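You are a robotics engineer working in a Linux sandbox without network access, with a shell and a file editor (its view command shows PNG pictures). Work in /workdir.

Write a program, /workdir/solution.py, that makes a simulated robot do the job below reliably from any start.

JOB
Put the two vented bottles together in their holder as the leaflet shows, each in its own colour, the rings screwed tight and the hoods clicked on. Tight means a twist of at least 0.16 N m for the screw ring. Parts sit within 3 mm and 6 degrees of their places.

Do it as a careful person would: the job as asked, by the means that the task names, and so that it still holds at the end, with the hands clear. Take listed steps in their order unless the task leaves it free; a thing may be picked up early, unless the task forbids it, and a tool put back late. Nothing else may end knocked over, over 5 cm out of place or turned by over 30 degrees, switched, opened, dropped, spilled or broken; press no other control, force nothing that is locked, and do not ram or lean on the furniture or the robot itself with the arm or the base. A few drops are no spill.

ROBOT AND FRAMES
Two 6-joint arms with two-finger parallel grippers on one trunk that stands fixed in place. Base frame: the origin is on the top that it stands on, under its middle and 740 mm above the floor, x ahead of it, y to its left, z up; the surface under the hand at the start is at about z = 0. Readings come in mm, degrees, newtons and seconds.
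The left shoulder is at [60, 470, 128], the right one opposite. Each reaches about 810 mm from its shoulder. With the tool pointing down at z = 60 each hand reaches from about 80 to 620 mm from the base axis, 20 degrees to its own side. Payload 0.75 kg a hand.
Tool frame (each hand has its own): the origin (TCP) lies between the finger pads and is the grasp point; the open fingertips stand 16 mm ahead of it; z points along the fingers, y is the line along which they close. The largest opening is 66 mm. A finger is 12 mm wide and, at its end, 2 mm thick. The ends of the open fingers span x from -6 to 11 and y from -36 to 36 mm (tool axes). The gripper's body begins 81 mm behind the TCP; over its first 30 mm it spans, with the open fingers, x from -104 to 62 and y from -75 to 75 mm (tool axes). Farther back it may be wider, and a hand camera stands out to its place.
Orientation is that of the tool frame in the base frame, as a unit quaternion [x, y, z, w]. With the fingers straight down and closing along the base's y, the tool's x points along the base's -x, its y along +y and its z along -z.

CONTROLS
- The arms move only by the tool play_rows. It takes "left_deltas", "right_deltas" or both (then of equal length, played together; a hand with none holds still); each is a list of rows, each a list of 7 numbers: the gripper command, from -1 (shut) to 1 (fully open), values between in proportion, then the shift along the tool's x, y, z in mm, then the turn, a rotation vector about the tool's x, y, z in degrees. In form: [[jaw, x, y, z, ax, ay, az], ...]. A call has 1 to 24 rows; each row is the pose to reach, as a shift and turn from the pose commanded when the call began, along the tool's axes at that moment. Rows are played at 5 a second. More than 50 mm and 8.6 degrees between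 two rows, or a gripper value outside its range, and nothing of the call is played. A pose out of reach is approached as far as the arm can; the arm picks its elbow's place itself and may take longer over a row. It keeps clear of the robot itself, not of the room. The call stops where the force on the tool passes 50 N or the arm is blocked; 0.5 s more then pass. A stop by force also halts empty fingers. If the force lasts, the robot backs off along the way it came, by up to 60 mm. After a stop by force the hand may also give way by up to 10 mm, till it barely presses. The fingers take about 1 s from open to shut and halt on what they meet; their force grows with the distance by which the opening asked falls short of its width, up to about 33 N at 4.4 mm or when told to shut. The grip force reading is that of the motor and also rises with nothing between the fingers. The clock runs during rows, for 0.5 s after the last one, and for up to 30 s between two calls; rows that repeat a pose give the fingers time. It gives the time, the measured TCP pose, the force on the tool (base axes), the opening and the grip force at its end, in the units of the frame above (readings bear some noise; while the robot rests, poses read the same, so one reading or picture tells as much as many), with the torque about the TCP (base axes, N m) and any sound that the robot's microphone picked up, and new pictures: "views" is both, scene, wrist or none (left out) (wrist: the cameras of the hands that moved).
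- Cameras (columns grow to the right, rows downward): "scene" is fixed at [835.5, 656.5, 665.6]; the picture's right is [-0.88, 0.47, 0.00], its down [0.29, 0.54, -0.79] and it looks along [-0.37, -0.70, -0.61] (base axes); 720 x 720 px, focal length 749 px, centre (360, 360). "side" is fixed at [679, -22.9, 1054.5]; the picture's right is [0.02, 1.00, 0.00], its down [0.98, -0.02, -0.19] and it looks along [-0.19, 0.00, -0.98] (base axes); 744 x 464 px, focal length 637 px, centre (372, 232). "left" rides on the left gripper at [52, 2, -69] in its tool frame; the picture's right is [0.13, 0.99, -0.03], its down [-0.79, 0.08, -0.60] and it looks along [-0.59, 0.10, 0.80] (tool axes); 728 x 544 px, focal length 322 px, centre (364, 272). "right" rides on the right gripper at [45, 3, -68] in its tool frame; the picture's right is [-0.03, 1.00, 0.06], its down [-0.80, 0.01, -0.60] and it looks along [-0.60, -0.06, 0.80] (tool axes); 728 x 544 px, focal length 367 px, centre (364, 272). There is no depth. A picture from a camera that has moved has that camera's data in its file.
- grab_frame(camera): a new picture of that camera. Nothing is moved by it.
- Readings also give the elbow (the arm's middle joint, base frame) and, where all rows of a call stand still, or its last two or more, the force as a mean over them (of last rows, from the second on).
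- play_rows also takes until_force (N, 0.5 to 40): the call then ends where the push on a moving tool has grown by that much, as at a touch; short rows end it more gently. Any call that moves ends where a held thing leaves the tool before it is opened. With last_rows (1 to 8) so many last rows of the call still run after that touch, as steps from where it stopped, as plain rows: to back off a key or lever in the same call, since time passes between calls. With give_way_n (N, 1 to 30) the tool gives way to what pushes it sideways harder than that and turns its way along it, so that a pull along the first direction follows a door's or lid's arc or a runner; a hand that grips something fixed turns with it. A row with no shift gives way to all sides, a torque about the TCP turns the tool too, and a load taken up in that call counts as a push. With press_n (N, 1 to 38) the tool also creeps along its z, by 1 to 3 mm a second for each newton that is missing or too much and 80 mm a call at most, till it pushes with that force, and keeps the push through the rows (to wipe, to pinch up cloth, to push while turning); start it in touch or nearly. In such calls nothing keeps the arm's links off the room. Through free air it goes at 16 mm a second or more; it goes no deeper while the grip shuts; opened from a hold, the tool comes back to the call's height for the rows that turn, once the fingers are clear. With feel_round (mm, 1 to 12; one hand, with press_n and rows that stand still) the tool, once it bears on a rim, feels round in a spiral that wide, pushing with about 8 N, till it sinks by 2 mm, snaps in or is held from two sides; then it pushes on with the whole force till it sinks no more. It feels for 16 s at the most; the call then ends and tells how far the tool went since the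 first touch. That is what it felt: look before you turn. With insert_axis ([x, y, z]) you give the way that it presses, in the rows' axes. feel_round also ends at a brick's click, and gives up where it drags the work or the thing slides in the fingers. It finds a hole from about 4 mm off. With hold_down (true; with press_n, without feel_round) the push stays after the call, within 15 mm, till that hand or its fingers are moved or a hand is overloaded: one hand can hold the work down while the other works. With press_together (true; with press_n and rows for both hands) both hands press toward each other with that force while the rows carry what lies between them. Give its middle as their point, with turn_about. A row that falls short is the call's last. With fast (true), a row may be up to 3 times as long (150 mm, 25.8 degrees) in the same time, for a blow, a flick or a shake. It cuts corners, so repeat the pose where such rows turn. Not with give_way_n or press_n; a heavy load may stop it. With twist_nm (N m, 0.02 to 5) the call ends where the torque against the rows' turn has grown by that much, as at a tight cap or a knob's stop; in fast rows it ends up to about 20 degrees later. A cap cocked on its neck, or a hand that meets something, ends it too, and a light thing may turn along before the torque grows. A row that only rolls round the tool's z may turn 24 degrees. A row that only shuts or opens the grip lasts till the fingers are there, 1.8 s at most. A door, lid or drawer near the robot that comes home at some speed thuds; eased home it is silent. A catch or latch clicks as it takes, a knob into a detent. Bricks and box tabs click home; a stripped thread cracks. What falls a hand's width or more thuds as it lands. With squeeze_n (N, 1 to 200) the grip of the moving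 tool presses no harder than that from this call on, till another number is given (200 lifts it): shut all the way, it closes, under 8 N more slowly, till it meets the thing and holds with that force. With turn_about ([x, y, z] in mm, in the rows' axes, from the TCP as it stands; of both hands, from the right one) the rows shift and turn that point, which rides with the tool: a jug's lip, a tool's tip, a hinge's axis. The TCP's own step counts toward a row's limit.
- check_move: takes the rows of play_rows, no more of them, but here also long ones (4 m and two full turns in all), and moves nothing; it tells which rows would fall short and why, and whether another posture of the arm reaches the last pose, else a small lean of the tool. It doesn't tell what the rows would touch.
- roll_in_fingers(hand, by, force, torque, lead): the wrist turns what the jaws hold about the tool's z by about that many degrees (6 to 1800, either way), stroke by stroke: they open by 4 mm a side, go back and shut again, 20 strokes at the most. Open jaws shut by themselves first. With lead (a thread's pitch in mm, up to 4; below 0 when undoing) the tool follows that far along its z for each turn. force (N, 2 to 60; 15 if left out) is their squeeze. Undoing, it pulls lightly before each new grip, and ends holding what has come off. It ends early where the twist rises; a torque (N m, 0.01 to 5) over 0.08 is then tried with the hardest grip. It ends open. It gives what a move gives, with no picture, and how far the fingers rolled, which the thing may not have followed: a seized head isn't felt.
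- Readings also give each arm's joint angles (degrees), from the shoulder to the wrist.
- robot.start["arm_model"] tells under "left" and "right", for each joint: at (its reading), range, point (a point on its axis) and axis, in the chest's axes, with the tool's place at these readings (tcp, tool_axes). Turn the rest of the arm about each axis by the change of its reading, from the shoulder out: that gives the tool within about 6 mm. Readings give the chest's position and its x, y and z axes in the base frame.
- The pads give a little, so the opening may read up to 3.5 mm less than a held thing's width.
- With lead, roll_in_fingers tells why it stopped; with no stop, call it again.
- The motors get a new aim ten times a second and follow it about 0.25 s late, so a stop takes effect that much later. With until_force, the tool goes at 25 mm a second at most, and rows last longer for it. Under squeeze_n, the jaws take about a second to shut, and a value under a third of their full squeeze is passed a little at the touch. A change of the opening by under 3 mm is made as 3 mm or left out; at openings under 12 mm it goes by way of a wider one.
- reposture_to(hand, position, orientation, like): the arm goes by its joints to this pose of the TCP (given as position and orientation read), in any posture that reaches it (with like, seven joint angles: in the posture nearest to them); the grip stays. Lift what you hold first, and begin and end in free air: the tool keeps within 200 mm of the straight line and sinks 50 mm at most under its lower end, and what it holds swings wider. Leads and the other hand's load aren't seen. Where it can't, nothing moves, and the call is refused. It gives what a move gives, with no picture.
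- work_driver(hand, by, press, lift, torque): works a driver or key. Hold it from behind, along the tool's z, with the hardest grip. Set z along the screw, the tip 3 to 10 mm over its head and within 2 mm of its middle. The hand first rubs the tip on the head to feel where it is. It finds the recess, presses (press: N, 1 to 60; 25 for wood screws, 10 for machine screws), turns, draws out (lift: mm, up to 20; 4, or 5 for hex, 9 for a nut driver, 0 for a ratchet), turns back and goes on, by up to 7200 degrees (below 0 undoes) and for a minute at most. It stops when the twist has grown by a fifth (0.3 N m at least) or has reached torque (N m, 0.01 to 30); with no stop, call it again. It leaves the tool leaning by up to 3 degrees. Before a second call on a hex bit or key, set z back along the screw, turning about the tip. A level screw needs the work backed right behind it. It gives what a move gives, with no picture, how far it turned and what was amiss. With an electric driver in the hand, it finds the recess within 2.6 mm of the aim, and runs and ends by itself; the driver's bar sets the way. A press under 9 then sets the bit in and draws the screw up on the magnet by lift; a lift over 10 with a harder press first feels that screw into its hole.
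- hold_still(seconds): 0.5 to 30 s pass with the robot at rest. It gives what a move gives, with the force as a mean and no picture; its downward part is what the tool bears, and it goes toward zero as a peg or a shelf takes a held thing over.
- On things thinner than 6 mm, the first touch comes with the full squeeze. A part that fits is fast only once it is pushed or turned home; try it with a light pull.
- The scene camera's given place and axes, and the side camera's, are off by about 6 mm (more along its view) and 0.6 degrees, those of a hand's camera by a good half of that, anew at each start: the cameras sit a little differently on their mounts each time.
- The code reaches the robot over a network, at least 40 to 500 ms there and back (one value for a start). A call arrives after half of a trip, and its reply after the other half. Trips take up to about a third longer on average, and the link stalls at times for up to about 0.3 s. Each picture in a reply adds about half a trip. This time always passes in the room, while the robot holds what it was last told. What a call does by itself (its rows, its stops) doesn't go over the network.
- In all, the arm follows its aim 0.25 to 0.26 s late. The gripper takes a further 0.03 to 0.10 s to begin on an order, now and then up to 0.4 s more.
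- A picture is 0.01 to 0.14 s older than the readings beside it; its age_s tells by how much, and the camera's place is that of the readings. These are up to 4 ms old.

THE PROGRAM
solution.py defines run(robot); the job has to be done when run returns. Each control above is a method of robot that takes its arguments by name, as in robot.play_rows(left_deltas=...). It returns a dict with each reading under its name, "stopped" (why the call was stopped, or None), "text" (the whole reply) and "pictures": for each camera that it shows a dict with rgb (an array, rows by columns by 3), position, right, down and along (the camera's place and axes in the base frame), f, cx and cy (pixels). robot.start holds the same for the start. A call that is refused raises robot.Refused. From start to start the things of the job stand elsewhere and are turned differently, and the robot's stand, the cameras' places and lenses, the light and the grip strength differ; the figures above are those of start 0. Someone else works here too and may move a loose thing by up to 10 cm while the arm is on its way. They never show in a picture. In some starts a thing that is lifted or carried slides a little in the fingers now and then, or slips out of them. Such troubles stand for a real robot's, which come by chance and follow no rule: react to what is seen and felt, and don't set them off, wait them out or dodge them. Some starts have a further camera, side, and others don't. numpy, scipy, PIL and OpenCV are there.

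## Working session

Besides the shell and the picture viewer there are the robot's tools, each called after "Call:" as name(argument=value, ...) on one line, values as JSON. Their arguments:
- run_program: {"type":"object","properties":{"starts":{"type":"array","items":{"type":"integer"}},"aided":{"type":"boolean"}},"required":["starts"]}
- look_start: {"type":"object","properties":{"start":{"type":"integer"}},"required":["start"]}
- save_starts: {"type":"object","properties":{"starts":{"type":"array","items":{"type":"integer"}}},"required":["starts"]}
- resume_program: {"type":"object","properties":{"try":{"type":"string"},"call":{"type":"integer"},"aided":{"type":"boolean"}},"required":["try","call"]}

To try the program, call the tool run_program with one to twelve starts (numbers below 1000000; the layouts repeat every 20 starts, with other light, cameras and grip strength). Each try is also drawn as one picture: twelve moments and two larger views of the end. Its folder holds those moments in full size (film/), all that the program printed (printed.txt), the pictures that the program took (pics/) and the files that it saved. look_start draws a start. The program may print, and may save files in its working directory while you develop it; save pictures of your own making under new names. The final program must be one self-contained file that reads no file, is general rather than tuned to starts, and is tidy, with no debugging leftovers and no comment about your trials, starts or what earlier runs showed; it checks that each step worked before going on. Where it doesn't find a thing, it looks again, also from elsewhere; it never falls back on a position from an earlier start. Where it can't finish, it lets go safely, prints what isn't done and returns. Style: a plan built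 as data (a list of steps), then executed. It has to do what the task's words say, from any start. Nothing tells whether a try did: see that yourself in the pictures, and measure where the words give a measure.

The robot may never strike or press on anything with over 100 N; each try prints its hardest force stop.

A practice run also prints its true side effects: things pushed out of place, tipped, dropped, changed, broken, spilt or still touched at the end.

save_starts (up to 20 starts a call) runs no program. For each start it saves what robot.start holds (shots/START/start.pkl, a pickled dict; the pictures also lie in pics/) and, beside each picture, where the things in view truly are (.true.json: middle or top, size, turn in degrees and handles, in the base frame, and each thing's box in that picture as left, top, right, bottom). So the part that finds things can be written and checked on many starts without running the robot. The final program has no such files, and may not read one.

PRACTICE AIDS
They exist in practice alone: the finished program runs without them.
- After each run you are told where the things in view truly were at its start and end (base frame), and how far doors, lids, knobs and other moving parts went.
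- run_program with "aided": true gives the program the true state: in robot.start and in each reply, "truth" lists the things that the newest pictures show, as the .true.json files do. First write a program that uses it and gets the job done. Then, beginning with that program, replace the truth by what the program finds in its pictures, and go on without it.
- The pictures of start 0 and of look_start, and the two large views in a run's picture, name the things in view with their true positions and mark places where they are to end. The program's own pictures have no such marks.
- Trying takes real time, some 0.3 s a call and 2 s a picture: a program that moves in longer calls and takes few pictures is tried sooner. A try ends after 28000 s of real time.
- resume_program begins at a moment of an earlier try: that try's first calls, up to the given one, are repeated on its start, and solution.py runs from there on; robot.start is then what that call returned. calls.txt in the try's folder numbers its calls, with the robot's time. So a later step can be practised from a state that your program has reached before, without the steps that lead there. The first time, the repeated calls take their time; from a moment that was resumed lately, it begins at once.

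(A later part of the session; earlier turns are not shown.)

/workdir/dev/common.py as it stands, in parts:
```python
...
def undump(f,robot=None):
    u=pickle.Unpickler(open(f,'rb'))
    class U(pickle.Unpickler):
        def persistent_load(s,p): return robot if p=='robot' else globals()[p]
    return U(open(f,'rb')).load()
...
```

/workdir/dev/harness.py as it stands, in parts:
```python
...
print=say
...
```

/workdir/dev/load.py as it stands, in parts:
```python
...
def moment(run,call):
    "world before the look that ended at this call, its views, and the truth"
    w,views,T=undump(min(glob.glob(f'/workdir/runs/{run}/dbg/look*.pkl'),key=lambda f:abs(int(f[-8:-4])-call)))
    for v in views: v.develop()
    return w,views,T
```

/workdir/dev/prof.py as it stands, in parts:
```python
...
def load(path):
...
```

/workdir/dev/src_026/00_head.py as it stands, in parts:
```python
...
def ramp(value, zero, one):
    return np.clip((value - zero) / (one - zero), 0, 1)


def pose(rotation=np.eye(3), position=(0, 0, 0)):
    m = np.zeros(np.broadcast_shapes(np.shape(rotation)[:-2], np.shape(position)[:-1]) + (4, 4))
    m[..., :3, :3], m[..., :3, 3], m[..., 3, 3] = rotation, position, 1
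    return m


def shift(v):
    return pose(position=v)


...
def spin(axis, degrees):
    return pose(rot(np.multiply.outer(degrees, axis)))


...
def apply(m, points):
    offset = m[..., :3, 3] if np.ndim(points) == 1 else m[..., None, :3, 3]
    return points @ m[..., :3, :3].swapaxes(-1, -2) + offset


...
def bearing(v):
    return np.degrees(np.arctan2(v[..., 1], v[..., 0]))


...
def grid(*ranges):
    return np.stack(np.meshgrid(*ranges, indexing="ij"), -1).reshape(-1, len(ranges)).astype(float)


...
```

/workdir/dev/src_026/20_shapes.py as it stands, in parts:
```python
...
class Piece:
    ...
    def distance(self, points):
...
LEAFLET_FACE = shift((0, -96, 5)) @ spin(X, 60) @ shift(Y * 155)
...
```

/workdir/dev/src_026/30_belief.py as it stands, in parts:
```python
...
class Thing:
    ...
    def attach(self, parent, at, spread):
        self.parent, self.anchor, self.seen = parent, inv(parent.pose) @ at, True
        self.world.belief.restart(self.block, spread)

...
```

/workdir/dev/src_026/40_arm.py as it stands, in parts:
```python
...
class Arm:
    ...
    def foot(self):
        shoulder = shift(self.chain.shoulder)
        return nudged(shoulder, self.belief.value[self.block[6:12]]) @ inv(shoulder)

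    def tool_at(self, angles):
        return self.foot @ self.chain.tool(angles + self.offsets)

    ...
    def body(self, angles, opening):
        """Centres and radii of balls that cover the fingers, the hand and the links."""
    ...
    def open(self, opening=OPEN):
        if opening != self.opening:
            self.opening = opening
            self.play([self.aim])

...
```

```bash
cd /workdir && grep -h -i -E "leant|lean" runs/02[0-6]*/my.txt | cut -c1-220 | head -20; echo; grep -l -i "leant" runs/*/my.txt; ls runs/026_start70; cat dev/harness.py | head -120
```

```text
74   shut r 2.9 lean 0 [ 51 -41  60   2  70  28]
89   shut r 47.7 lean 0 [ 11 -66  94   3  62 -51]
124   shut l 48.2 lean 0 [-33 -79 112   6  59  42]
156   shut r 21.6 lean 0 [ 19 -61  83   2  68   2]
187   shut l 21.8 lean 10 [-43 -81 111   6  51   1]
221   shut r 27.7 lean 1 [ 30 -57  91   2  56  -4]
262   shut l 28.6 lean 10 [-50 -58  93   3  47  14]
299   shut l 47.7 lean 30 [-33 -50  86 -31  53  97]
348   shut r 47.9 lean 1 [  51  -46   52    3   84 -160]
358   shut r 48.2 lean 1 [  51  -46   52    2   84 -160]
372   shut r 47.7 lean 0 [  51  -46   53    2   82 -160]
405   shut r 47.7 lean 21 [ 17 -51  83  23  43 -58]
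445   shut l 47.5 lean 1 [ -57  -39   41    6   90 -160]
456   shut l 47.5 lean 0 [ -57  -39   42    7   89 -161]
467   shut l 47.7 lean 1 [ -57  -39   43    6   88 -160]
495   shut r 44.3 lean 1 [ 10 -48  76   3  63  23]
541   shut l 44.3 lean 10 [-29 -39  61   6  60   5]
59   shut r 2.7 lean 10 [ 33 -33  45   3  70 -27]
74   shut l 3.2 lean 10 [-50 -38  55  -3  65  -4]
89   shut l 3.2 lean 10 [-50 -38  55  -3  64  -7]

runs/025_start65/my.txt
runs/025_start69/my.txt
runs/026_start70/my.txt
calls.txt
dbg
film
film.png
my.txt
pics
plays.pkl
printed.txt
replies.pkl
solution.py
# ---- dev harness: logs, overlays, checkpoints
ST=int(re.search(r'start(\d+)',os.getcwd()).group(1)); LOGF=open('my.txt','w'); os.makedirs('dbg',exist_ok=True); RESUME=None; SPY=None
def say(*a): LOGF.write('%d '%SPY.n+' '.join(map(str,a))+'\n'); LOGF.flush()
print=say
class Spy:
    def __init__(s,robot): s.r=robot; s.start=robot.start; s.t0=time.time(); s.Refused=robot.Refused; s.n=0; s.T={}; s.t=0
    def __getattr__(s,name):
        def f(**k):
            s.n+=1; r=getattr(s.r,name)(**k); s.t=r.get('t',s.t)
            if name=='grab_frame': s.T[k['camera']]=r.get('truth',[])
            s.last=r.get('truth',[]); REPLIES.append((s.n,name,{k:v for k,v in r.items() if k not in('pictures','text','truth')},[(NAME.get(t['name']),t['centre'],t['tilt']) for t in s.last if t['name'] in NAME]))
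            ex=[l for l in r['text'].split('\n') if not l.startswith(('left_','right_','chest','t:','left joints','right joints','taken','stops so far'))]
            if ex or r['stopped']: say('   #',name,ex,r['stopped'])
            return {k:v for k,v in r.items() if k!='truth'}
        return f
def wrap(cls,name):
    def deco(f):
        old=getattr(cls,name); setattr(cls,name,lambda *a,**k:f(old,*a,**k))
    return deco
@wrap(World,'update')
def _(old,w,views,*a,**k):
    T=[t for c in {v.arm.side for v in views} for t in SPY.T[c]]; lean=[copy.copy(v) for v in views]; was=w.in_sight
    for v in lean: v.rgb=v.tints=v.fringes=None
    dump((w,lean,T),'dbg/look%04d.pkl'%SPY.n); old(w,views,*a,**k)
    ims=[overlay(w,v,1 if len(views)<3 else .5) for v in views]; cols=min(5,len(ims)); ims+=[ims[0]*0]*(-len(ims)%cols)
    cv2.imwrite('dbg/look%04d.jpg'%SPY.n,np.vstack([np.hstack(ims[i:i+cols]) for i in range(0,len(ims),cols)]))
    low=min((v.arm for v in views),key=lambda a:abs(a.pose[1,3]))
    near=sorted((x for x in was if x.evidence.shown>.1 or x.parent in w.arms),key=lambda x:norm(x.middle-low.pose[:3,3]))[:3 if len(views)<4 else 14]
    say('  look',low.side[0],*['%s%s %.1f/%.2f [%s]'%('' if x.seen else 'LOST ',x.shape.name[:3],x.evidence.shown,x.evidence.support,v3(x.middle-t['centre'])+' t%.0f/%d'%(tilt(x.pose),t['tilt']) if t else '') for x in near for t in [true_of(T,x)]])
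@wrap(World,'trial')
def _(old,w,views,x,at):
    m,sa=old(w,views,x,at)
    if m>.35: say('    trial',x,'%.2f'%m,(views[0].camera@sa)[:3,3].round(),'t%.0f'%tilt(views[0].camera@sa),len(views))
    return m,sa
@wrap(Arm,'shut')
def _(old,a,*k):
    r=old(a,*k); say('  shut',a.side[0],r,'lean %.0f'%(180-tilt(a.pose)),a.angles.round().astype(int)); return r
@wrap(Arm,'settle')
def _(old,a,target,*k,**kw):
    n=SPY.n; g0=gap(target@shift(k[0]),a.pose@shift(k[0])); old(a,target,*k,**kw)
    say('  settle',SPY.n-n,v3(g0[:3]),'->',v3(gap(target@shift(k[0]),a.pose@shift(k[0]))[:5]))
PLAYS=[]; REPLIES=[]; TW=[]
@wrap(Arm,'roll')
def _(old,a,d):
    r=old(a,d)
    if d==13: TW.append('%.0f'%(r*100))
    return r
@wrap(Arm,'push')
def _(old,a,at,f):
    old(a,at,f); TW.append('[%d:%.0f]'%(f,a.reading('wrist_force')[2]))
@wrap(Job,'let_go')
def _(old,*a):
    if TW: say('  twist',*TW); TW.clear()
    old(*a)
@wrap(Arm,'follow')
def _(old,a,path,free=True):
    q0,trim=a.angles,a.trim.copy(); old(a,path,free); PLAYS.append((SPY.n,a.side,free,q0,np.array(path),a.aim,a.angles,trim,str(a.held)))
@wrap(Stack,'fits')
def _(old,s,part):
    r=old(s,part); m=inv(s.seat(part.shape))@part.pose; lip=Z*SEATS[part.shape].lip*part.scale
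    if norm(m[:3,3])<40: say('  fits' if r else '  MISFIT',part,v3(apply(m,lip)-lip),'t%.1f'%tilt(m),'%.1f/%.2f'%(part.evidence.shown,part.evidence.support))
    return r
def run(robot):
    global SPY
    SPY=Spy(robot)
    try: experiment(SPY)
    except Exception: say(traceback.format_exc())
    pickle.dump(PLAYS,open('plays.pkl','wb')); pickle.dump(REPLIES,open('replies.pkl','wb'))
    import resource; say('END t=%.0f wall=%.0f cpu=%.0f mem=%d'%(SPY.t,time.time()-SPY.t0,time.process_time(),resource.getrusage(0).ru_maxrss/1024))
def load_job(robot):
    if not RESUME: return Job(robot)
    job=undump('/workdir/runs/%s/dbg/job%04d.pkl'%RESUME,robot); robot.n=RESUME[1]; return job
```

```bash
cd /workdir && grep -n "leant" runs/*/my.txt | cut -c1-420; echo; grep -h ' # ' runs/02[0,5,6]_*/my.txt | sed -E 's/^[0-9]+ +# //; s/[0-9.]+/N/g' | cut -c1-160 | sort | uniq -c | sort -rn | head -20; cat dev/e9.py dev/e13.py dev/load.py
```

```text
runs/025_start65/my.txt:327:691    # play_rows ['the left forearm leant on something, up to 6 N'] None
runs/025_start69/my.txt:168:363    # play_rows ['the right upper arm leant on something, up to 14 N'] None
runs/025_start69/my.txt:173:368    # play_rows ['the right upper arm leant on something, up to 19 N'] None
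runs/026_start70/my.txt:70:111    # play_rows ['the right forearm leant on something, up to 5 N'] None

     54 play_rows ['heard: snap'] None
      2 play_rows ['the right upper arm leant on something, up to N N'] None
      1 play_rows ['the right forearm leant on something, up to N N'] None
      1 play_rows ['the left forearm leant on something, up to N N'] None
LOST=[]
def experiment(robot):
    job=load_job(robot); steps=plan(job)
    def logged(text,act):
        dump(job,'dbg/job%04d.pkl'%robot.n); say('==',text,'t=%.0f wall=%.0f'%(robot.t,time.time()-robot.t0))
        if time.time()-robot.t0>3300: raise SystemError('too long')
        try: act()
        except Trouble as t:
            LOST.append('not to be found' in str(t))
            if sum(LOST)>1: raise SystemError(str(t))
            raise
    for s in steps: s.act=partial(logged,s.text,s.act)
    execute(robot,job,steps)

LOST=[]
def experiment(robot):
    job=load_job(robot); steps=plan(job)
    def logged(text,act):
        dump(job,'dbg/job%04d.pkl'%robot.n); say('==',text,'t=%.0f wall=%.0f'%(robot.t,time.time()-robot.t0))
        if time.time()-robot.t0>3300: raise SystemError('too long')
        try: act()
        except Trouble as t:
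            LOST.append('not to be found' in str(t))
            if sum(LOST)>1: raise SystemError(str(t))
            raise
    for s in steps: s.act=partial(logged,s.text,s.act)
    execute(robot,job,steps)

RNG=np.random.default_rng(ST); DROPS={(ST%10),(ST*3+5)%10}; CARRY=[0]; DONE=set()
@wrap(Arm,'follow')
def _(old,a,path,free=True):
    p=a.held
    if p and id(p) not in DONE and norm(a.tool_at(path[-1])[:2,3]-a.pose[:2,3])>60:
        DONE.add(id(p)); CARRY[0]+=1
        if CARRY[0]-1 in DROPS:
            k=int(RNG.uniform(.05,.8)*len(path))+1; old(a,path[:k],False); w=a.reading('width'); say('DROP',p,p.middle.round())
            a.open(min(66,w+10)); a.play([a.aim]*3); a.opening=0; a.play([a.aim]*8)
            say('DROPPED',[(t['centre'],t['tilt']) for t in SPY.last if NAME.get(t['name'])==p.shape.name]); a.aim_known=False
            raise Trouble('the held thing left the tool')
    old(a,path,free)
import glob,os
os.environ['OPENBLAS_NUM_THREADS']='1'
for f in sorted(glob.glob('/workdir/src/*.py'))+['/workdir/dev/common.py']: exec(compile(open(f).read(),f,'exec'))
def sheet(ims,cols,name='v/a.png'):
    ims=list(ims); ims+=[ims[0]*0]*(-len(ims)%cols); cv2.imwrite('/workdir/'+name,np.vstack([np.hstack(ims[i:i+cols]) for i in range(0,len(ims),cols)]))
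def moment(run,call):
    "world before the look that ended at this call, its views, and the truth"
    w,views,T=undump(min(glob.glob(f'/workdir/runs/{run}/dbg/look*.pkl'),key=lambda f:abs(int(f[-8:-4])-call)))
    for v in views: v.develop()
    return w,views,T
```

```bash
cd /workdir/dev && cat > lean.py <<'EOF'
import sys
from load import *
for run,call in [a.split(':') for a in sys.argv[1:]]:
    call=int(call); w,views,T=moment(run,call)
    P=pickle.load(open(f'/workdir/runs/{run}/plays.pkl','rb'))
    R=pickle.load(open(f'/workdir/runs/{run}/replies.pkl','rb'))
    p=min((p for p in P if p[0]>=call),key=lambda p:p[0]); n,side,free,q0,path,aim,q1,trim,held=p
    arm=w.left if side=='left' else w.right
    print(run,call,'play ends',n,side,held,'from',q0.round(),'to',q1.round(),len(path))
    print(' tool',arm.tool_at(q0)[:3,3].round(),arm.tool_at(q1)[:3,3].round(), 'min/max',path.min(0).round(),path.max(0).round())
    c,r=arm.body(path,66)
    print(' leaflet est',w.leaflet.pose[:3,3].round(),bearing(w.leaflet.pose[:3,0]).round(),w.leaflet.seen,'clear',(w.leaflet.distance(c)-r).min(1).round())
    for f in sorted(glob.glob(f'/workdir/runs/{run}/dbg/look*.pkl'))[:6]:
        t=[t for t in undump(f)[2] if 'leaf' in t['name']]
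        if t: print(' true',t[0]); break
EOF
python3 lean.py 025_start65:691 025_start69:363 025_start69:368 026_start70:111
```

```text
025_start65 691 play ends 691 left None from [ -54.0  -35.0   36.0   33.0   58.0 -157.0] to [ -53.0  -27.0   26.0   32.0   62.0 -155.0] 4
 tool [516.0 -16.0 154.0] [534.0 -22.0 138.0] min/max [ -54.0  -34.0   26.0   33.0   58.0 -157.0] [ -54.0  -27.0   35.0   33.0   62.0 -155.0]
 leaflet est [270.0 -12.0   1.0] 92.0 True clear [5.0 4.0 3.0 2.0]
 true {'name': 'leaflet', 'centre': [264.0, -14.0, 131.0], 'size': [420.0, 193.0, 265.0], 'yaw': 92.0, 'tilt': 0, 'foot_top_z': [-2.0, 263.0]}
025_start69 363 play ends 363 right None from [ 49.0 -37.0  37.0  -1.0  91.0 162.0] to [ 49.0 -32.0  14.0  -1.0 108.0 163.0] 9
 tool [419.0 -67.0 120.0] [419.0 -66.0 189.0] min/max [ 49.0 -37.0  13.0  -1.0  91.0 162.0] [ 49.0 -31.0  36.0  -1.0 108.0 162.0]
 leaflet est [252.0 -62.0  -1.0] 96.0 True clear [  9.0   8.0   7.0   4.0  -0.0  -6.0 -10.0 -14.0 -16.0]
 true {'name': 'leaflet', 'centre': [252.0, -62.0, 128.0], 'size': [420.0, 193.0, 265.0], 'yaw': 96.0, 'tilt': 0, 'foot_top_z': [-5.0, 260.0]}
025_start69 368 play ends 369 right None from [ 49.0 -33.0  15.0  -1.0 107.0 162.0] to [ 26.0 -52.0  76.0  -8.0  34.0  13.0] 37
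 tool [419.0 -67.0 189.0] [ 578.0 -242.0   76.0] min/max [ 26.0 -52.0  15.0  -7.0  34.0  13.0] [ 49.0 -33.0  76.0  -1.0 107.0 162.0]
 leaflet est [252.0 -62.0  -1.0] 96.0 True clear [-10.0 -10.0  -9.0  -9.0  -8.0  -6.0  -5.0  -4.0  -2.0   2.0   6.0  10.0  15.0  20.0  25.0  31.0  34.0  34.0  34.0  34.0  34.0  34.0  34.0  34.0  34.0  34.0  34.0  34.0  34.0  34.0  34.0  34.0  34.0  34.0  34.0  34.0
  34.0]
 true {'name': 'leaflet', 'centre': [252.0, -62.0, 128.0], 'size': [420.0, 193.0, 265.0], 'yaw': 96.0, 'tilt': 0, 'foot_top_z': [-5.0, 260.0]}
026_start70 111 play ends 111 right orange bottle from [  4.0 -68.0  94.0  20.0  54.0 -70.0] to [ 55.0 -33.0  31.0   8.0  74.0 -28.0] 41
 tool [ 473.0 -382.0   91.0] [387.0  51.0 120.0] min/max [  4.0 -74.0  14.0   8.0  54.0 -70.0] [ 55.0 -29.0  94.0  20.0  87.0 -27.0]
 leaflet est [210.0  17.0  -3.0] 100.0 True clear [32.0 32.0 32.0 32.0 32.0 32.0 32.0 32.0 32.0 32.0 32.0 32.0 32.0 32.0 32.0 32.0 32.0 32.0 32.0 32.0 32.0 32.0 32.0 32.0 32.0 32.0 32.0 32.0 32.0 32.0 34.0 34.0 34.0 34.0 30.0 25.0 23.0 22.0 25.0 24.0 23.0]
 true {'name': 'leaflet', 'centre': [216.0, 17.0, 126.0], 'size': [420.0, 193.0, 265.0], 'yaw': 100.0, 'tilt': 0, 'foot_top_z': [-6.0, 259.0]}
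```

```bash
cd /workdir/dev && cat > lean2.py <<'EOF'
import sys
from load import *
run,call='026_start70',111
w,views,T=moment(run,call)
P=pickle.load(open(f'/workdir/runs/{run}/plays.pkl','rb'))
R=pickle.load(open(f'/workdir/runs/{run}/replies.pkl','rb'))
n,side,free,q0,path,aim,q1,trim,held=min((p for p in P if p[0]>=call),key=lambda p:p[0])
arm=w.right
c,r=arm.body(path,66); d=w.leaflet.distance(c)-r
for i in range(24,41):
    j=d[i].argmin(); print(i,path[i].round(),arm.tool_at(path[i])[:3,3].round(),j-len(r),c[i,j].round(),d[i,j].round())
print(apply(w.leaflet.pose@LEAFLET_FACE,np.array([[210,143,0],[-210,143,0.]])).round())
for x in R:
    if 108<=x[0]<=113 and x[1]!='grab_frame': print(x[0],x[1],{k:v for k,v in x[2].items() if k.startswith('right') and ('elbow' in k or 'joint' in k or 'force' in k)})
EOF
python3 lean2.py; sed -n 108,113p ../runs/026_start70/calls.txt | cut -c1-200
```

```text
24 [ 33.0 -49.0  37.0  12.0  86.0 -41.0] [ 495.0 -143.0  232.0] -18 [ 481.0 -187.0  369.0] 32.0
25 [ 36.0 -47.0  34.0  11.0  86.0 -39.0] [ 488.0 -117.0  225.0] -18 [ 475.0 -161.0  363.0] 32.0
26 [ 38.0 -44.0  32.0  11.0  86.0 -38.0] [480.0 -92.0 219.0] -18 [ 467.0 -137.0  356.0] 32.0
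27 [ 41.0 -42.0  29.0  10.0  86.0 -36.0] [470.0 -68.0 212.0] -18 [ 458.0 -113.0  350.0] 32.0
28 [ 43.0 -40.0  26.0  10.0  86.0 -34.0] [459.0 -46.0 206.0] -18 [447.0 -91.0 343.0] 32.0
29 [ 46.0 -38.0  24.0   9.0  86.0 -33.0] [447.0 -26.0 200.0] -17 [433.0 -86.0 379.0] 32.0
30 [ 48.0 -36.0  22.0   9.0  86.0 -31.0] [436.0  -8.0 194.0] -8 [ 227.0 -288.0  310.0] 34.0
31 [ 50.0 -34.0  20.0   9.0  86.0 -30.0] [424.0   8.0 188.0] -8 [ 224.0 -278.0  303.0] 34.0
32 [ 51.0 -33.0  18.0   8.0  86.0 -29.0] [414.0  22.0 183.0] -7 [ 205.0 -290.0  281.0] 34.0
33 [ 53.0 -31.0  17.0   8.0  87.0 -28.0] [405.0  32.0 179.0] -7 [ 202.0 -284.0  276.0] 34.0
34 [ 54.0 -31.0  16.0   8.0  87.0 -28.0] [397.0  41.0 176.0] -8 [ 215.0 -259.0  287.0] 30.0
35 [ 55.0 -30.0  15.0   8.0  87.0 -27.0] [392.0  47.0 174.0] -8 [ 213.0 -255.0  284.0] 25.0
36 [ 55.0 -29.0  14.0   8.0  87.0 -27.0] [388.0  51.0 172.0] -8 [ 212.0 -253.0  282.0] 23.0
37 [ 55.0 -29.0  14.0   8.0  87.0 -27.0] [387.0  52.0 172.0] -8 [ 212.0 -252.0  282.0] 22.0
38 [ 55.0 -31.0  20.0   8.0  83.0 -27.0] [387.0  52.0 159.0] -9 [ 243.0 -208.0  301.0] 25.0
39 [ 55.0 -33.0  28.0   8.0  76.0 -28.0] [387.0  52.0 134.0] -9 [ 241.0 -211.0  302.0] 24.0
40 [ 55.0 -33.0  31.0   8.0  74.0 -28.0] [387.0  52.0 122.0] -9 [ 240.0 -211.0  301.0] 23.0
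[[ 122.0  215.0  260.0]
 [ 193.0 -199.0  260.0]]
108 play_rows {'right_wrist_force': [0.2, -0.6, -4.4], 'right_grasp_force': 17.7, 'right_joint angles': [4.3, 10.8, 0.0, 105.4, 20.1, 53.7, -70.3], 'right_elbow': [174.0, -460.9, 412.1], "right joints allow a turn about the tool's z of": [240.0, -100.0]}
110 play_rows {'right_wrist_force': [-8.0, -3.6, -3.0], 'right_grasp_force': 18.0, 'right_joint angles': [21.5, 19.8, 0.0, 60.5, 13.7, 85.9, -48.8], 'right_elbow': [207.1, -411.9, 389.9], "right joints allow a turn about the tool's z of": [220.0, -120.0]}
111 play_rows {'right_wrist_force': [7.9, 11.7, 1.6], 'right_grasp_force': 18.3, 'right_joint angles': [55.2, 45.7, 0.0, 42.3, 8.1, 73.8, -28.5], 'right_elbow': [206.0, -258.9, 294.9], "right joints allow a turn about the tool's z of": [200.0, -140.0]}
112 play_rows {'right_wrist_force': [-2.5, -6.0, -1.9], 'right_grasp_force': 17.3, 'right_joint angles': [55.4, 45.7, 0.0, 42.0, 7.8, 73.5, -28.4], 'right_elbow': [206.0, -258.9, 294.9], "right joints allow a turn about the tool's z of": [200.0, -140.0]}
108 292.5 s play_rows
109 292.9 s grab_frame
110 299.1 s play_rows
111 304.3 s play_rows
112 305.7 s play_rows
113 306.1 s grab_frame
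```

View /workdir/runs/026_start70/film.png

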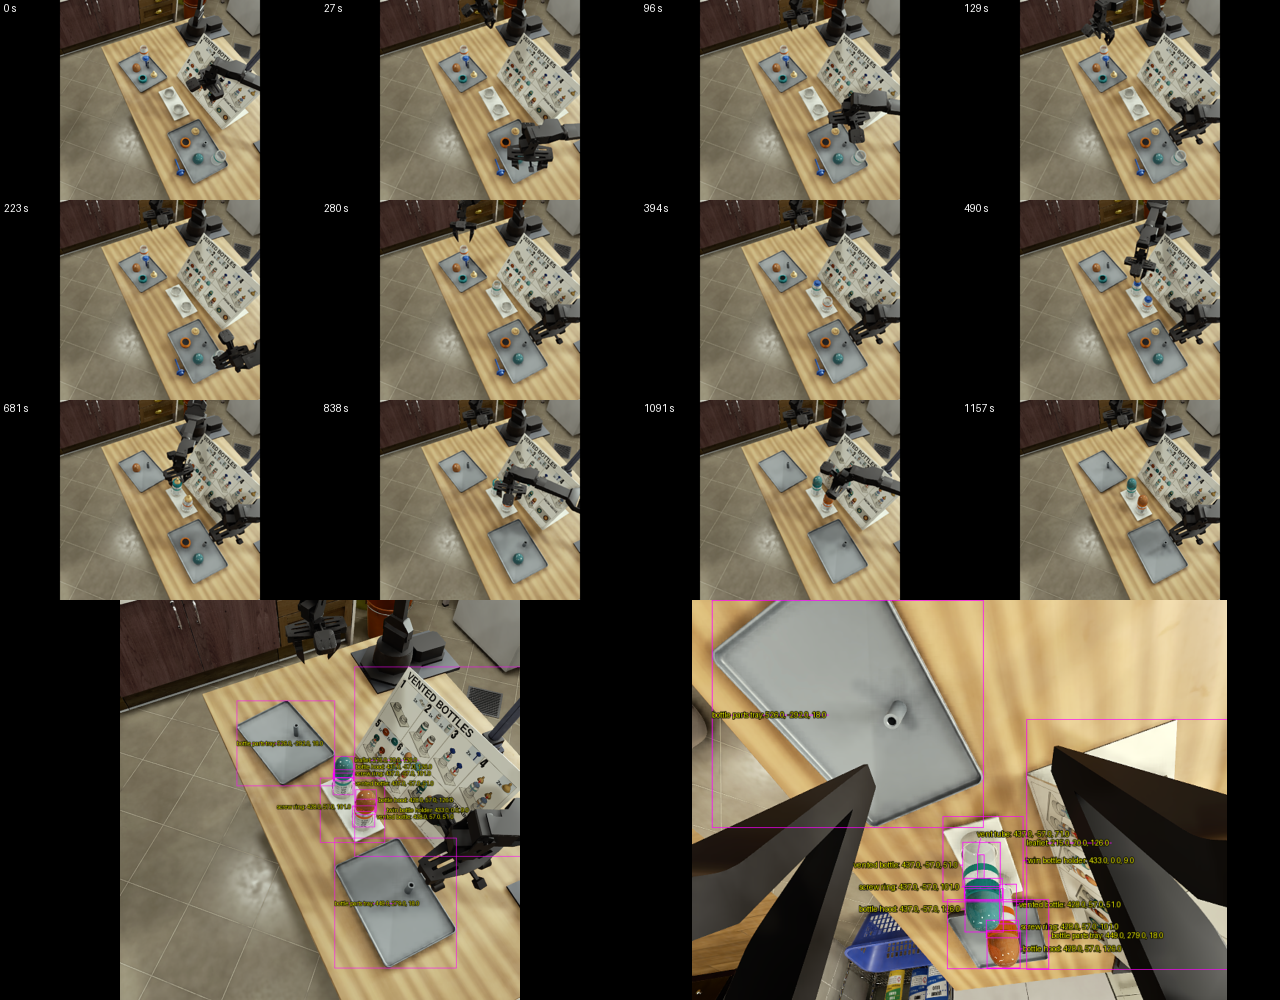

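```bash
cd /workdir/dev && cat > lean3.py <<'EOF'
import sys
from load import *
def links(arm,angles,half=26,rad=30):
    frames=[arm.foot@f for f in arm.chain.frames(angles+arm.offsets)]
    up=grid(np.arange(0,-240,-15),(-half,0,half),[0])
    fo=grid(np.arange(-30,-301,-15),(-half,0,half),[0]); fo[:,1]*=ramp(fo[:,0],-100,-270)
    return apply(frames[1],up),apply(frames[2],fo),rad
out=[]
for d in sorted(glob.glob('/workdir/runs/02[056]_start*')):
    run=os.path.basename(d); fs=sorted(glob.glob(d+'/dbg/look*.pkl'))
    w,views,T=undump(fs[min(12,len(fs)-1)])
    P=pickle.load(open(d+'/plays.pkl','rb')); hits=[int(l.split()[0]) for l in open(d+'/my.txt') if 'leant' in l]
    t=next((t for f in fs[:8] for t in undump(f)[2] if t['name']=='leaflet'),None)
    est=w.leaflet.pose.copy()
    if t: w.leaflet.attach(w.table,shift((*t['centre'][:2],t['foot_top_z'][0]))@spin(Z,t['yaw']),np.zeros(6))
    res=[]
    for n,side,free,q0,path,aim,q1,trim,held in P:
        arm=w.left if side=='left' else w.right
        u,f,r=links(arm,path); res.append(((w.leaflet.distance(u)-r).min(),(w.leaflet.distance(f)-r).min(),n,side[0]))
    res.sort(key=lambda e:min(e[:2]))
    print(run,'err',(est[:3,3]-w.leaflet.pose[:3,3]).round(),round(bearing(est[:3,0])-t['yaw']),t['centre'][:2],' | '.join('%.0f/%.0f @%d%s%s'%(*e,'*' if any(e[2]-1<=h<=e[2] for h in hits) else '') for e in res[:4] if min(e[:2])<20))
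EOF
python3 lean3.py
```

```text
Traceback (most recent call last):
  File "/workdir/dev/lean3.py", line 14, in <module>
    est=w.leaflet.pose.copy()
        ^^^^^^^^^^^^^^
  File "/workdir/src/30_belief.py", line 90, in pose
    return self.parent.pose @ self.local
           ^^^^^^^^^^^^^^^^
AttributeError: 'NoneType' object has no attribute 'pose'
```

```bash
cd /workdir/dev && sed -i 's/fs\[min(12,len(fs)-1)\]/fs[min(25,len(fs)-1)]/; s/^    P=pickle/    if not w.leaflet.parent: print(run,"no leaflet"); continue\n    P=pickle/' lean3.py && python3 lean3.py
```

```text
020_start21 err [ 2.0 -5.0  5.0] 0 [164.0, 1.0] 
020_start25 err [6.0 1.0 5.0] 0 [264.0, -14.0] 31/9 @61r | 32/10 @63r | 40/12 @117l | 40/12 @149l
020_start26 err [-5.0 -4.0  6.0] -1 [182.0, -92.0] 7/67 @57r | 8/63 @576r | 8/69 @60r | 9/63 @575r
020_start27 err [-7.0 -0.0  5.0] 0 [184.0, -120.0] 8/49 @374r | 9/49 @376r | 9/49 @367r | 9/49 @358r
020_start28 err [ -1.0 -50.0   6.0] 0 [193.0, -27.0] 
020_start29 err [ 0.0 -1.0  5.0] 0 [252.0, -62.0] 35/7 @149r | 37/7 @153r | 10/10 @389r | 13/12 @395r
020_start30 err [-5.0  1.0  4.0] 0 [216.0, 17.0] 33/-2 @127r | 35/1 @126r | 37/2 @132r | 40/10 @125r
020_start31 err [-0.0  1.0  4.0] 1 [189.0, -50.0] -20/-17 @391r | -20/-16 @390r | -20/-16 @395r | -18/-14 @389r
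020_start32 err [0.0 0.0 4.0] 0 [230.0, 23.0] 25/9 @72l | 17/10 @69l | 40/14 @373r | 14/29 @169l
020_start33 err [ 0.0 -2.0  4.0] 0 [231.0, -45.0] 40/6 @69l | 40/7 @71l | 40/11 @66l | 14/25 @247r
025_start60 err [ 2.0 -3.0  3.0] 0 [185.0, 54.0] 9/45 @124l | 10/40 @129l | 10/43 @395l | 10/45 @120l
025_start61 err [  8.0 -91.0   2.0] 0 [164.0, 1.0] 
025_start62 err [ 0.0 -3.0  4.0] 0 [200.0, -31.0] 21/17 @141r | 24/18 @145r | 29/20 @140r
025_start63 err [-6.0  1.0  2.0] 0 [194.0, -55.0] 4/35 @224r | 6/35 @219r | 13/36 @122r | 13/35 @108r
025_start64 err [-4.0  1.0  4.0] 0 [209.0, 47.0] 4/36 @483l | 17/42 @484l | 17/43 @487l | 18/43 @492l
025_start65 err [6.0 2.0 4.0] 0 [264.0, -14.0] -0/-21 @697l | 6/-20 @693l | 7/-19 @694l | 3/-19 @699l
025_start66 err [-4.0 -4.0  5.0] -1 [182.0, -92.0] 8/62 @585r | 8/62 @587r | 8/62 @591r | 8/62 @586r
025_start67 err [-7.0 -1.0  4.0] 0 [184.0, -120.0] -2/47 @350r | -2/49 @322r | -2/48 @335r | -2/48 @337r
025_start68 err [ 4.0 -5.0  5.0] 0 [193.0, -27.0] 25/6 @109l | 26/6 @105l | 33/8 @104l | 10/37 @572r
025_start69 err [ 0.0 -0.0  4.0] 0 [252.0, -62.0] -10/-3 @363r* | -3/-2 @369r* | 7/7 @296r | 18/8 @117r
026_start70 err [-6.0  0.0  3.0] 0 [216.0, 17.0] 24/-3 @127r | 27/-2 @131r | 16/-0 @111r* | 33/0 @126r
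026_start71 err [1.0 3.0 2.0] 1 [189.0, -50.0] 11/40 @272r | 13/40 @95r | 13/45 @90r | 13/45 @81r
026_start72 err [-0.0  0.0  3.0] 0 [230.0, 23.0] 40/12 @58r | 40/14 @61r | 19/29 @403l
026_start73 err [ 2.0 -3.0  3.0] 0 [231.0, -44.0] 7/28 @276r | 8/28 @271r | 8/29 @319r | 10/30 @517r
026_start74 err [-2.0 -2.0  4.0] 0 [264.0, 6.0] 17/-0 @462l | 17/0 @457l | 35/1 @431l | 34/1 @425l
026_start75 err [-1.0 -1.0  4.0] 0 [211.0, -63.0] 9/25 @58r | 9/25 @57r | 9/17 @61r | 9/25 @59r
026_start76 err [-3.0  0.0  4.0] 1 [214.0, 10.0] 39/4 @130r | 24/6 @115r | 40/7 @135r | 40/11 @125r
026_start77 err [-1.0  4.0  5.0] 0 [211.0, 88.0] 
026_start78 err [-6.0  2.0  5.0] 1 [194.0, 55.0] 10/40 @495l | 13/57 @58l | 13/57 @60l | 14/40 @278l
026_start79 err [ 4.0 -3.0  6.0] 0 [192.0, -106.0] 13/40 @77r | 13/40 @78r | 13/40 @75r | 13/40 @76r
```

```bash
cd /workdir; grep -n "leaflet\|lea " runs/025_start61/my.txt | cut -c1-200 | head -8; grep -n "trial leaflet" runs/020_start28/my.txt runs/025_start62/my.txt runs/026_start70/my.txt | cut -c1-200; ls runs/025_start61/dbg | head -20; cat dev/disc.py; cat src/50_view.py
```

```text
1:0 == find the parts and read the leaflet t=0 wall=0
26:30     trial leaflet 0.43 [168.0 -65.0  -0.0] t0 14
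54:67     trial leaflet 0.51 [164.0  -7.0  -3.0] t0 3
55:67     trial leaflet 0.51 [164.0  -7.0  -3.0] t0 3
56:67     trial leaflet 0.51 [164.0  -7.0  -3.0] t0 3
57:67     trial leaflet 0.49 [164.0  -7.0  -3.0] t0 3
61:77     trial leaflet 0.56 [160.0  33.0  -4.0] t0 3
62:77     trial leaflet 0.57 [171.0 -88.0  -4.0] t0 3
runs/020_start28/my.txt:8:30     trial leaflet 0.52 [196.0 -31.0  -1.0] t0 14
runs/020_start28/my.txt:9:30     trial leaflet 0.51 [196.0 -31.0  -1.0] t0 14
runs/020_start28/my.txt:10:30     trial leaflet 0.58 [190.0 -82.0  -2.0] t0 14
runs/020_start28/my.txt:11:30     trial leaflet 0.54 [ 186.0 -112.0   -2.0] t0 14
runs/025_start62/my.txt:43:67     trial leaflet 0.73 [199.0 -35.0  -2.0] t0 3
runs/025_start62/my.txt:44:67     trial leaflet 0.73 [199.0 -35.0  -2.0] t0 3
runs/025_start62/my.txt:45:67     trial leaflet 0.54 [198.0 -35.0  -2.0] t0 3
runs/026_start70/my.txt:17:30     trial leaflet 0.61 [208.0  18.0  -3.0] t0 14
runs/026_start70/my.txt:18:30     trial leaflet 0.63 [208.0  19.0  -3.0] t0 14
job0000.pkl
job0077.pkl
job0095.pkl
job0127.pkl
job0163.pkl
job0194.pkl
job0228.pkl
job0259.pkl
job0295.pkl
job0327.pkl
job0395.pkl
job0426.pkl
job0499.pkl
job0529.pkl
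job0542.pkl
job0574.pkl
job0586.pkl
look0030.jpg
look0030.pkl
look0033.jpg
"disc.py RUNDIR.. : redo the survey offline (GAIN= to brighten)"
from load import *
for run in sys.argv[1:]:
    fs=[f for f in sorted(glob.glob(f'/workdir/runs/{run}/dbg/look*.pkl')) if os.path.getsize(f)>18e6]
    w,views,T=undump(fs[-1]); g=float(os.environ.get('GAIN',1)); t0=time.time()
    w.belief.value[:]=0; w.belief.mean[:]=0
    for t in w.things: t.seen=False; t.parent=None
    for a in w.arms: a.white[:]=1; w.belief.forget(a.block,Arm.SPREAD)
    w.belief.forget(w.table.block,Table.SPREAD); w.belief.forget(w.scale_block,w.SCALE_SPREAD)
    for v in views: v.raw=(v.raw*g).clip(0,255).astype(np.uint8); w.belief.forget(v.arm.wobble,Arm.WOBBLE); v.develop(); v.aim()
    M={}; old=World.trial
    def trial(s,vs,x,at):
        r=old(s,vs,x,at); p=apply(vs[0].camera@r[1],x.shape.middle*x.scale); t=min((t for t in T if NAME.get(t['name'])==x.shape.name),key=lambda t:norm(t['centre']-p))
        k=(x.shape.name[:3]+'lr'[t['centre'][1]<0]) if norm(t['centre']-p)<25 else 'false '+x.shape.name[:3]; M[k]=max(M.get(k,0),r[0]); return r
    w.calibrate(views[:14]); World.trial=trial; w.discover(views); World.trial=old
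    print(run[4:],'%.0fs'%(time.time()-t0),'MISSING',[str(t) for t in w.things if not t.seen],'OFF',[str(t) for t in w.in_sight if norm(t.middle-true_of(T,t)['centre'])>20],w.leaflet.seen and w.read_leaflet(views),' '.join('%s %.2f'%(k,m) for k,m in M.items() if (m>.4 if 'false' in k else m<.75)),flush=True)
# ---------------------------------------------------------------- pictures

# For each colour: its hue, the half-width of its hues, and its least saturation.
HUES = {"blue": (222, 18, 0.4), "latex": (40, 16, 0.22), "teal": (172, 22, 0.3), "orange": (20, 14, 0.42)}
SIGHT = 520.0  # how far from a camera things are sought and judged
WAYS = apply(spin(Z, np.arange(0, 360, 22.5)), X)[:, :2].astype(np.float32)


def sample(image, pixels):
    """The image's values at pixels (..., 2), interpolated."""
    rows = pixels.reshape(-1, pixels.shape[-2], 2).astype(np.float32)
    values = cv2.remap(image, rows, None, cv2.INTER_LINEAR, borderMode=cv2.BORDER_REPLICATE)
    return values.reshape(pixels.shape[:-1] + image.shape[2:])


@dataclass
class Outline:
    """Points where a tint should end in a picture, with the outward direction in that picture."""

    tint: str
    points: np.ndarray
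    normals: np.ndarray

    def only(self, keep):
        return Outline(self.tint, self.points[keep], self.normals[keep])


class Silhouette:
    """The polygon that a convex solid fills in a picture."""

    def __init__(self, view, owner, points, tint, backdrop=False):
        self.view, self.owner, self.tint, self.backdrop = view, owner, tint, backdrop
        self.distance = norm(points.mean(0) - view.camera[:3, 3])
        pixels, _ = view.project(points)
        order = cv2.convexHull(pixels.astype(np.float32), returnPoints=False)[:, 0]
        order = np.r_[order, order[0]]
        self.corners, self.pixels = points[order], pixels[order]
        self.normals = unit(np.diff(self.pixels, axis=0)[:, ::-1] * (1, -1))
        self.offsets = (self.normals * self.pixels[:-1]).sum(1)
        self.low, self.high = self.pixels.min(0) - 4, self.pixels.max(0) + 4

    def covers(self, pixels, margin):
        return (pixels @ self.normals.T - self.offsets).max(1) < margin

    def outline(self):
        lengths = norm(np.diff(self.corners if self.backdrop else self.pixels, axis=0), axis=1)
        ends = np.r_[0, np.cumsum(lengths)]
        along = np.arange(0.01, ends[-1], max(4, ends[-1] / (200 if self.backdrop else 80)))
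        side = np.searchsorted(ends, along) - 1
        part = ((along - ends[side]) / lengths[side])[:, None]
        return Outline(self.tint, self.corners[side] * (1 - part) + self.corners[side + 1] * part,
                       self.normals[side])


class View:
    """A picture from a hand's camera, with the state of both arms when it was taken."""

    def __init__(self, arm, other):
        picture = arm.photograph()
        self.arm, self.other = copy.copy(arm), copy.copy(other)
        self.raw, self.focal = picture["rgb"], picture["f"]
        self.centre = np.array([picture["cx"], picture["cy"]]) - 0.5
        self.size = np.array(self.raw.shape[1::-1])
        self.develop()
        self.aim()

    def develop(self):
        """Balances the picture's white, and works out how well each pixel has each tint.

        Glare bleaches the colours and turns the warm ones yellow.
        """
        self.rgb = cv2.GaussianBlur(self.raw.astype(np.float32), (0, 0), 0.6) / self.arm.white
        hue, saturation, value = cv2.split(cv2.cvtColor(self.rgb / 255, cv2.COLOR_RGB2HSV))
        lit, warmth = ramp(value, 0.08, 0.16), (self.rgb[..., 0] - self.rgb[..., 2]) / (255 * value + 10)
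        glare, bleach = (ramp(self.rgb[..., channel] * self.arm.white[channel], 228, 244) for channel in (0, 1))
        tints = {name: lit * ramp(abs((hue - centre - 10 * glare + 180) % 360 - 180) - 10 * glare, width + 10, width)
                 * ramp(saturation, least - 0.12, least) for name, (centre, width, least) in HUES.items()}
        tints["latex"] = np.maximum(tints["latex"], glare * bleach * ramp(warmth, -0.1, 0.04))
        tints["pale"] = tints["clear"] = lit * ramp(warmth + 0.06 * bleach, 0.24, 0.14) * ramp(saturation, 0.5, 0.38)
        tints["dark"] = ramp(value, 0.45, 0.3)
        self.tints = {name: (255 * match).astype(np.uint8) for name, match in tints.items()}
        self.fringes = {}

    def aim(self):
        self.camera = self.arm.camera

    def project(self, points):
        local = (points - self.camera[:3, 3]) @ self.camera[:3, :3]
        depth = np.maximum(local[..., 2:], 3)
        return local[..., :2] / depth * self.focal + self.centre, depth[..., 0]

    def shows(self, pixels, free):
        column, row = np.moveaxis(np.clip(pixels, 0, self.size - 1).astype(int), -1, 0)
        return free[row, column]

    def tinted(self, pixels, tint):
        return sample(self.tints[tint], pixels) / 255

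    def fringe(self, tint, slack):
        """For each outward direction and each cell of slack pixels, how well a tint ends near there."""
        if (tint, slack) not in self.fringes:
            across, down = (cv2.Sobel(self.rgb, -1, *order, scale=0.25) for order in ((1, 0), (0, 1)))
            xx, xy, yy = (np.einsum("ijk,ijk->ij", a, b) for a, b in ((across, across), (across, down), (down, down)))
            layers, match, cell = [], self.tints[tint] / np.float32(255), np.ones((slack + 1, slack + 1), np.uint8)
            for x, y in WAYS:
                along = np.maximum(x * x * xx + 2 * x * y * xy + y * y * yy, 0)
                edge = ramp(np.sqrt(along) - np.sqrt(abs(xx + yy - along)), 3, 14)
                step = np.rint([2.2 * y, 2.2 * x]).astype(int)
                edge *= np.roll(match, step, (0, 1)) * (1 - 0.5 * np.roll(match, -2 * step, (0, 1)))
                layers.append(cv2.GaussianBlur(cv2.dilate(edge, cell)[::slack, ::slack], (3, 3), 0.7))
            if sum(fringe.size for fringe in self.fringes.values()) > 1e6:
                self.fringes.clear()
            self.fringes[tint, slack] = (255 * np.array(layers)).astype(np.uint8)
        return self.fringes[tint, slack]

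    def busy(self, points, radius, tint, slack, free):
        """Whether a tint ends anywhere within a radius of each point."""
        edges = cv2.blur(self.fringe(tint, slack).max(0) * free[::slack, ::slack], (9, 9)) > 38
        apart = cv2.distanceTransform((~edges).astype(np.uint8), cv2.DIST_L2, 3).clip(0, 1e4) * slack
        pixels, depth = self.project(points)
        nearest = np.clip(pixels, 0, self.size - 1)
        off = (sample(apart, nearest / slack) + norm(pixels - nearest, axis=1)) * depth / self.focal
        return (off < radius) & (depth > 20) & (norm(points - self.camera[:3, 3], axis=1) < SIGHT + radius / 2)

    def match(self, outline, points, slack, free):
        """How well an outline fits at each of many sets of points, and how much of it shows there."""
        pixels, _ = self.project(points)
        column, row = np.moveaxis(np.clip(pixels, 0, self.size - slack).round().astype(int), -1, 0)
        way = np.rint(bearing(outline.normals) / 22.5).astype(int) % 16
        shown = free[row, column]
        fringe = self.fringe(outline.tint, slack)[way, (row + slack // 2) // slack, (column + slack // 2) // slack]
        return (fringe * shown).mean(-1) / 255, shown.mean(-1)

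    def silhouettes(self, thing, at):
        solids = [(piece, apply(at, piece.points * thing.scale)) for piece in thing.shape.pieces]
        pixels, depth = self.project(np.concatenate([points for _, points in solids]))
        ahead = pixels[depth > 15]
        if len(ahead) < 0.7 * len(pixels) or (ahead.max(0) < 0).any() or (ahead.min(0) > self.size).any():
            return []
        return [Silhouette(self, thing, self.cropped(points), piece.tint or thing.tint, piece.backdrop)
                for piece, points in solids]

    def cropped(self, points):
        """The corners of that part of a convex solid which lies ahead of the camera."""
        depth = (points - self.camera[:3, 3]) @ self.camera[:3, 2] - 40
        ahead, behind = np.flatnonzero(depth > 0), np.flatnonzero(depth <= 0)
        if not len(behind) or not len(ahead):
            return points
        a, b = grid(ahead[::6], behind[::6]).astype(int).T
        return np.r_[points[ahead], points[a] + (points[b] - points[a]) * (depth[a] / (depth[a] - depth[b]))[:, None]]

    def free(self, silhouettes=()):
        """The pixels, away from the frame, that show neither the robot nor one of these silhouettes."""
        mask = np.pad(np.ones(self.size[::-1] - 14, np.uint8), 7)
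        fingers = [Silhouette(self, None, cuts[i:i + 2].reshape(-1, 3), "dark") for sign in (-1, 1)
                   for cuts in [apply(self.arm.pose, finger_cuts(self.arm.reading("width"), sign, FINGER[:, 0]))]
                   for i in range(2)]
        for silhouette in [*fingers, *silhouettes]:
            polygon = np.clip(silhouette.pixels, -20000, 20000).astype(np.int32)
            cv2.fillPoly(mask, [polygon], 0)
            cv2.polylines(mask, [polygon], True, 0, 9 if silhouette in fingers else 3)
        centres, radii = self.other.body(self.other.angles, self.other.reading("width"))
        for pixel, depth, radius in zip(*self.project(centres), radii):
            if depth > 60:
                cv2.circle(mask, pixel.astype(int).tolist(), int(max(radius, 4) * self.focal / depth), 0, -1)
        return mask > 0

    def outlines(self, thing, at, silhouettes):
        """For each tint, the outline of a thing that the silhouettes leave in sight, and its share."""
        own = [silhouette for silhouette in silhouettes if silhouette.owner is thing]
        lines = [(silhouette, silhouette.outline()) for silhouette in own]
        lines += [(None, self.border(border, thing, at)) for border in thing.shape.borders if own]
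        kept = {}
        for source, line in lines:
            if not len(line.points):
                continue
            pixels, _ = self.project(line.points)
            inner, hidden = np.zeros((2, len(pixels)), bool)
            low, high, base = pixels.min(0), pixels.max(0), source or own[0]
            for other in silhouettes:
                if other is source or (other.low > high).any() or (other.high < low).any():
                    continue
                if other.owner is thing:
                    if source and other.backdrop <= source.backdrop:
                        inner |= other.covers(pixels, 1)
                elif not other.backdrop and (base.backdrop or other.distance < base.distance
                                             or line.tint in (other.tint, "clear")):
                    hidden |= other.covers(pixels, 3)
            kept.setdefault(line.tint, []).append((line.points[~inner], line.normals[~inner], hidden[~inner]))
        merged = {tint: [np.concatenate(arrays) for arrays in zip(*parts)] for tint, parts in kept.items()}
        return {tint: (Outline(tint, points, normals).only(~hidden), len(points))
                for tint, (points, normals, hidden) in merged.items()}

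    def filling(self, thing):
        """How well points inside a thing's solid pieces have its tint."""
        points = [(s.outline().points + 1.5 * s.corners.mean(0)) / 2.5
                  for s, piece in zip(self.silhouettes(thing, thing.pose), thing.shape.pieces)
                  if s.tint == thing.tint and (piece.backdrop or not piece.bore)]
        if not points:
            return []
        pixels = self.project(np.concatenate(points))[0]
        return self.tinted(pixels, thing.tint)[self.shows(pixels, self.free())]

    def border(self, border, thing, at):
        points = apply(at, border.points * thing.scale)
        pixels, _ = self.project(points)
        normals = unit((np.roll(pixels, 1, 0) - np.roll(pixels, -1, 0))[:, ::-1] * (1, -1))
        inside, _ = self.project(points + border.toward @ at[:3, :3].T)
        normals *= np.sign((normals * (pixels - inside)).sum(1, keepdims=True))
        facing = (unit(self.camera[:3, 3] - points) * (border.outward @ at[:3, :3].T)).sum(1) > 0.15
        return Outline(border.tint or thing.tint, points, normals).only(facing)

    def fingertips(self):
        """The ends and the far edges of the pads."""
        points, normals, tool = [], [], self.arm.pose
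        for sign in (-1, 1):
            near, far, back = ([x, sign * self.arm.reading("width") / 2, z]
                               for z, x in (FINGER[0, [0, 2]], FINGER[0, :2], FINGER[1, :2]))
            for edge, third in ((np.linspace(near, far, 16)[2:-2], back), (np.linspace(far, back, 24)[1:-6], near)):
                pixels, _ = self.project(apply(tool, np.array([edge[0], edge[-1], third])))
                normal = unit((pixels[1] - pixels[0])[::-1] * (1, -1))
                points.append(apply(tool, edge))
                normals.append(np.tile(normal * np.sign(normal @ (pixels[0] - pixels[2])), (len(edge), 1)))
        return Outline("dark", np.concatenate(points), np.concatenate(normals))

    def measure(self, outline, reach):
        """How far outward of each outline point its tint truly ends, and how distinctly."""
        pixels, _ = self.project(outline.points)
        steps = np.arange(-reach - 4, reach + 4.1, 0.5)
        probes = pixels[:, None] + outline.normals[:, None] * steps[:, None]
        aside = outline.normals[:, None, ::-1] * (1, -1)
        colours = (sample(self.rgb, probes + aside * 0.7) + sample(self.rgb, probes - aside * 0.7)) / 2
        match, slope = self.tinted(probes, outline.tint), np.zeros(probes.shape[:2])
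        slope[:, 2:-2] = norm(colours[:, 4:] - colours[:, :-4], axis=2)
        i, rows = np.arange(8, len(steps) - 8), np.arange(len(pixels))
        inside, outside = (match[:, i - 3] + match[:, i - 5]) / 2, (match[:, i + 5] + match[:, i + 8]) / 2
        peak = (slope[:, i] >= slope[:, i - 1]) & (slope[:, i] >= slope[:, i + 1])
        merit = peak * np.sqrt(slope[:, i]) * inside * (1 - 0.7 * outside) * np.exp(-0.5 * (steps[i] / reach) ** 2)
        best = merit.argmax(1)
        before, top, after = (slope[rows, i[best] + k] for k in (-1, 0, 1))
        fine = np.clip(0.25 * (before - after) / np.minimum(before - 2 * top + after, -1e-6), -0.5, 0.5)
        edge = probes[rows, i[best], None]
        skew = norm(sample(self.rgb, edge + aside) - sample(self.rgb, edge - aside), axis=2)[:, 0] / (top + 1)
        contrast = norm(colours[rows, i[best] - 4] - colours[rows, i[best] + 4], axis=1)
        quality = (peak * inside * (1 - outside * (0.7 if outline.tint == "pale" else 0.1)))[rows, best]
        return steps[i[best]] + fine, quality * ramp(contrast, 8, 20) * ramp(skew, 0.7, 0.35)

    def wrenches(self, outline):
        """How many pixels outward each outline point goes for each entry of a twist."""
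        pixels, depth = self.project(outline.points)
        local = np.c_[outline.normals * self.focal, -(outline.normals * (pixels - self.centre)).sum(1)]
        gain = local / depth[:, None] @ self.camera[:3, :3].T
        return np.c_[gain, np.cross(outline.points, gain)]
```

View /workdir/runs/025_start61/dbg/look0030.jpg

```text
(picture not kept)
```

```bash
cd /workdir && for d in runs/02[056]_start*; do echo -n "${d:5}: "; grep "trial leaflet" $d/my.txt | awk '{k=$1; if($4>m[k])m[k]=$4} END{for(k in m) printf "%s:%s ",k,m[k]; print ""}'; done | paste - - - ; python3 - <<'EOF'
import cv2,glob,numpy as np
ims=[]
for s in range(0,20):
    f=glob.glob(f'/workdir/shots/{s}/pics/*scene.png')
    ims.append(cv2.resize(cv2.imread(f[0]),(320,300)))
cv2.imwrite('/workdir/v/a.png',np.vstack([np.hstack(ims[i:i+5]) for i in range(0,20,5)]))
EOF
```

```text
020_start21: 30:0.44 67:0.94 	020_start25: 30:0.79 	020_start26: 30:0.70 
020_start27: 30:0.68 	020_start28: 30:0.58 	020_start29: 30:0.81 
020_start30: 30:0.81 	020_start31: 30:0.75 	020_start32: 30:0.87 
020_start33: 30:0.85 	025_start60: 30:0.88 	025_start61: 30:0.43 67:0.51 77:0.65 
025_start62: 67:0.73 	025_start63: 30:0.81 	025_start64: 30:0.91 
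025_start65: 30:0.85 	025_start66: 30:0.79 	025_start67: 30:0.58 
025_start68: 30:0.42 67:0.57 	025_start69: 30:0.86 	026_start70: 30:0.63 
026_start71: 30:0.72 	026_start72: 30:0.78 	026_start73: 30:0.83 
026_start74: 30:0.83 	026_start75: 30:0.90 	026_start76: 30:0.83 
026_start77: 30:0.90 	026_start78: 30:0.87 	026_start79: 30:0.43 67:0.69 
```

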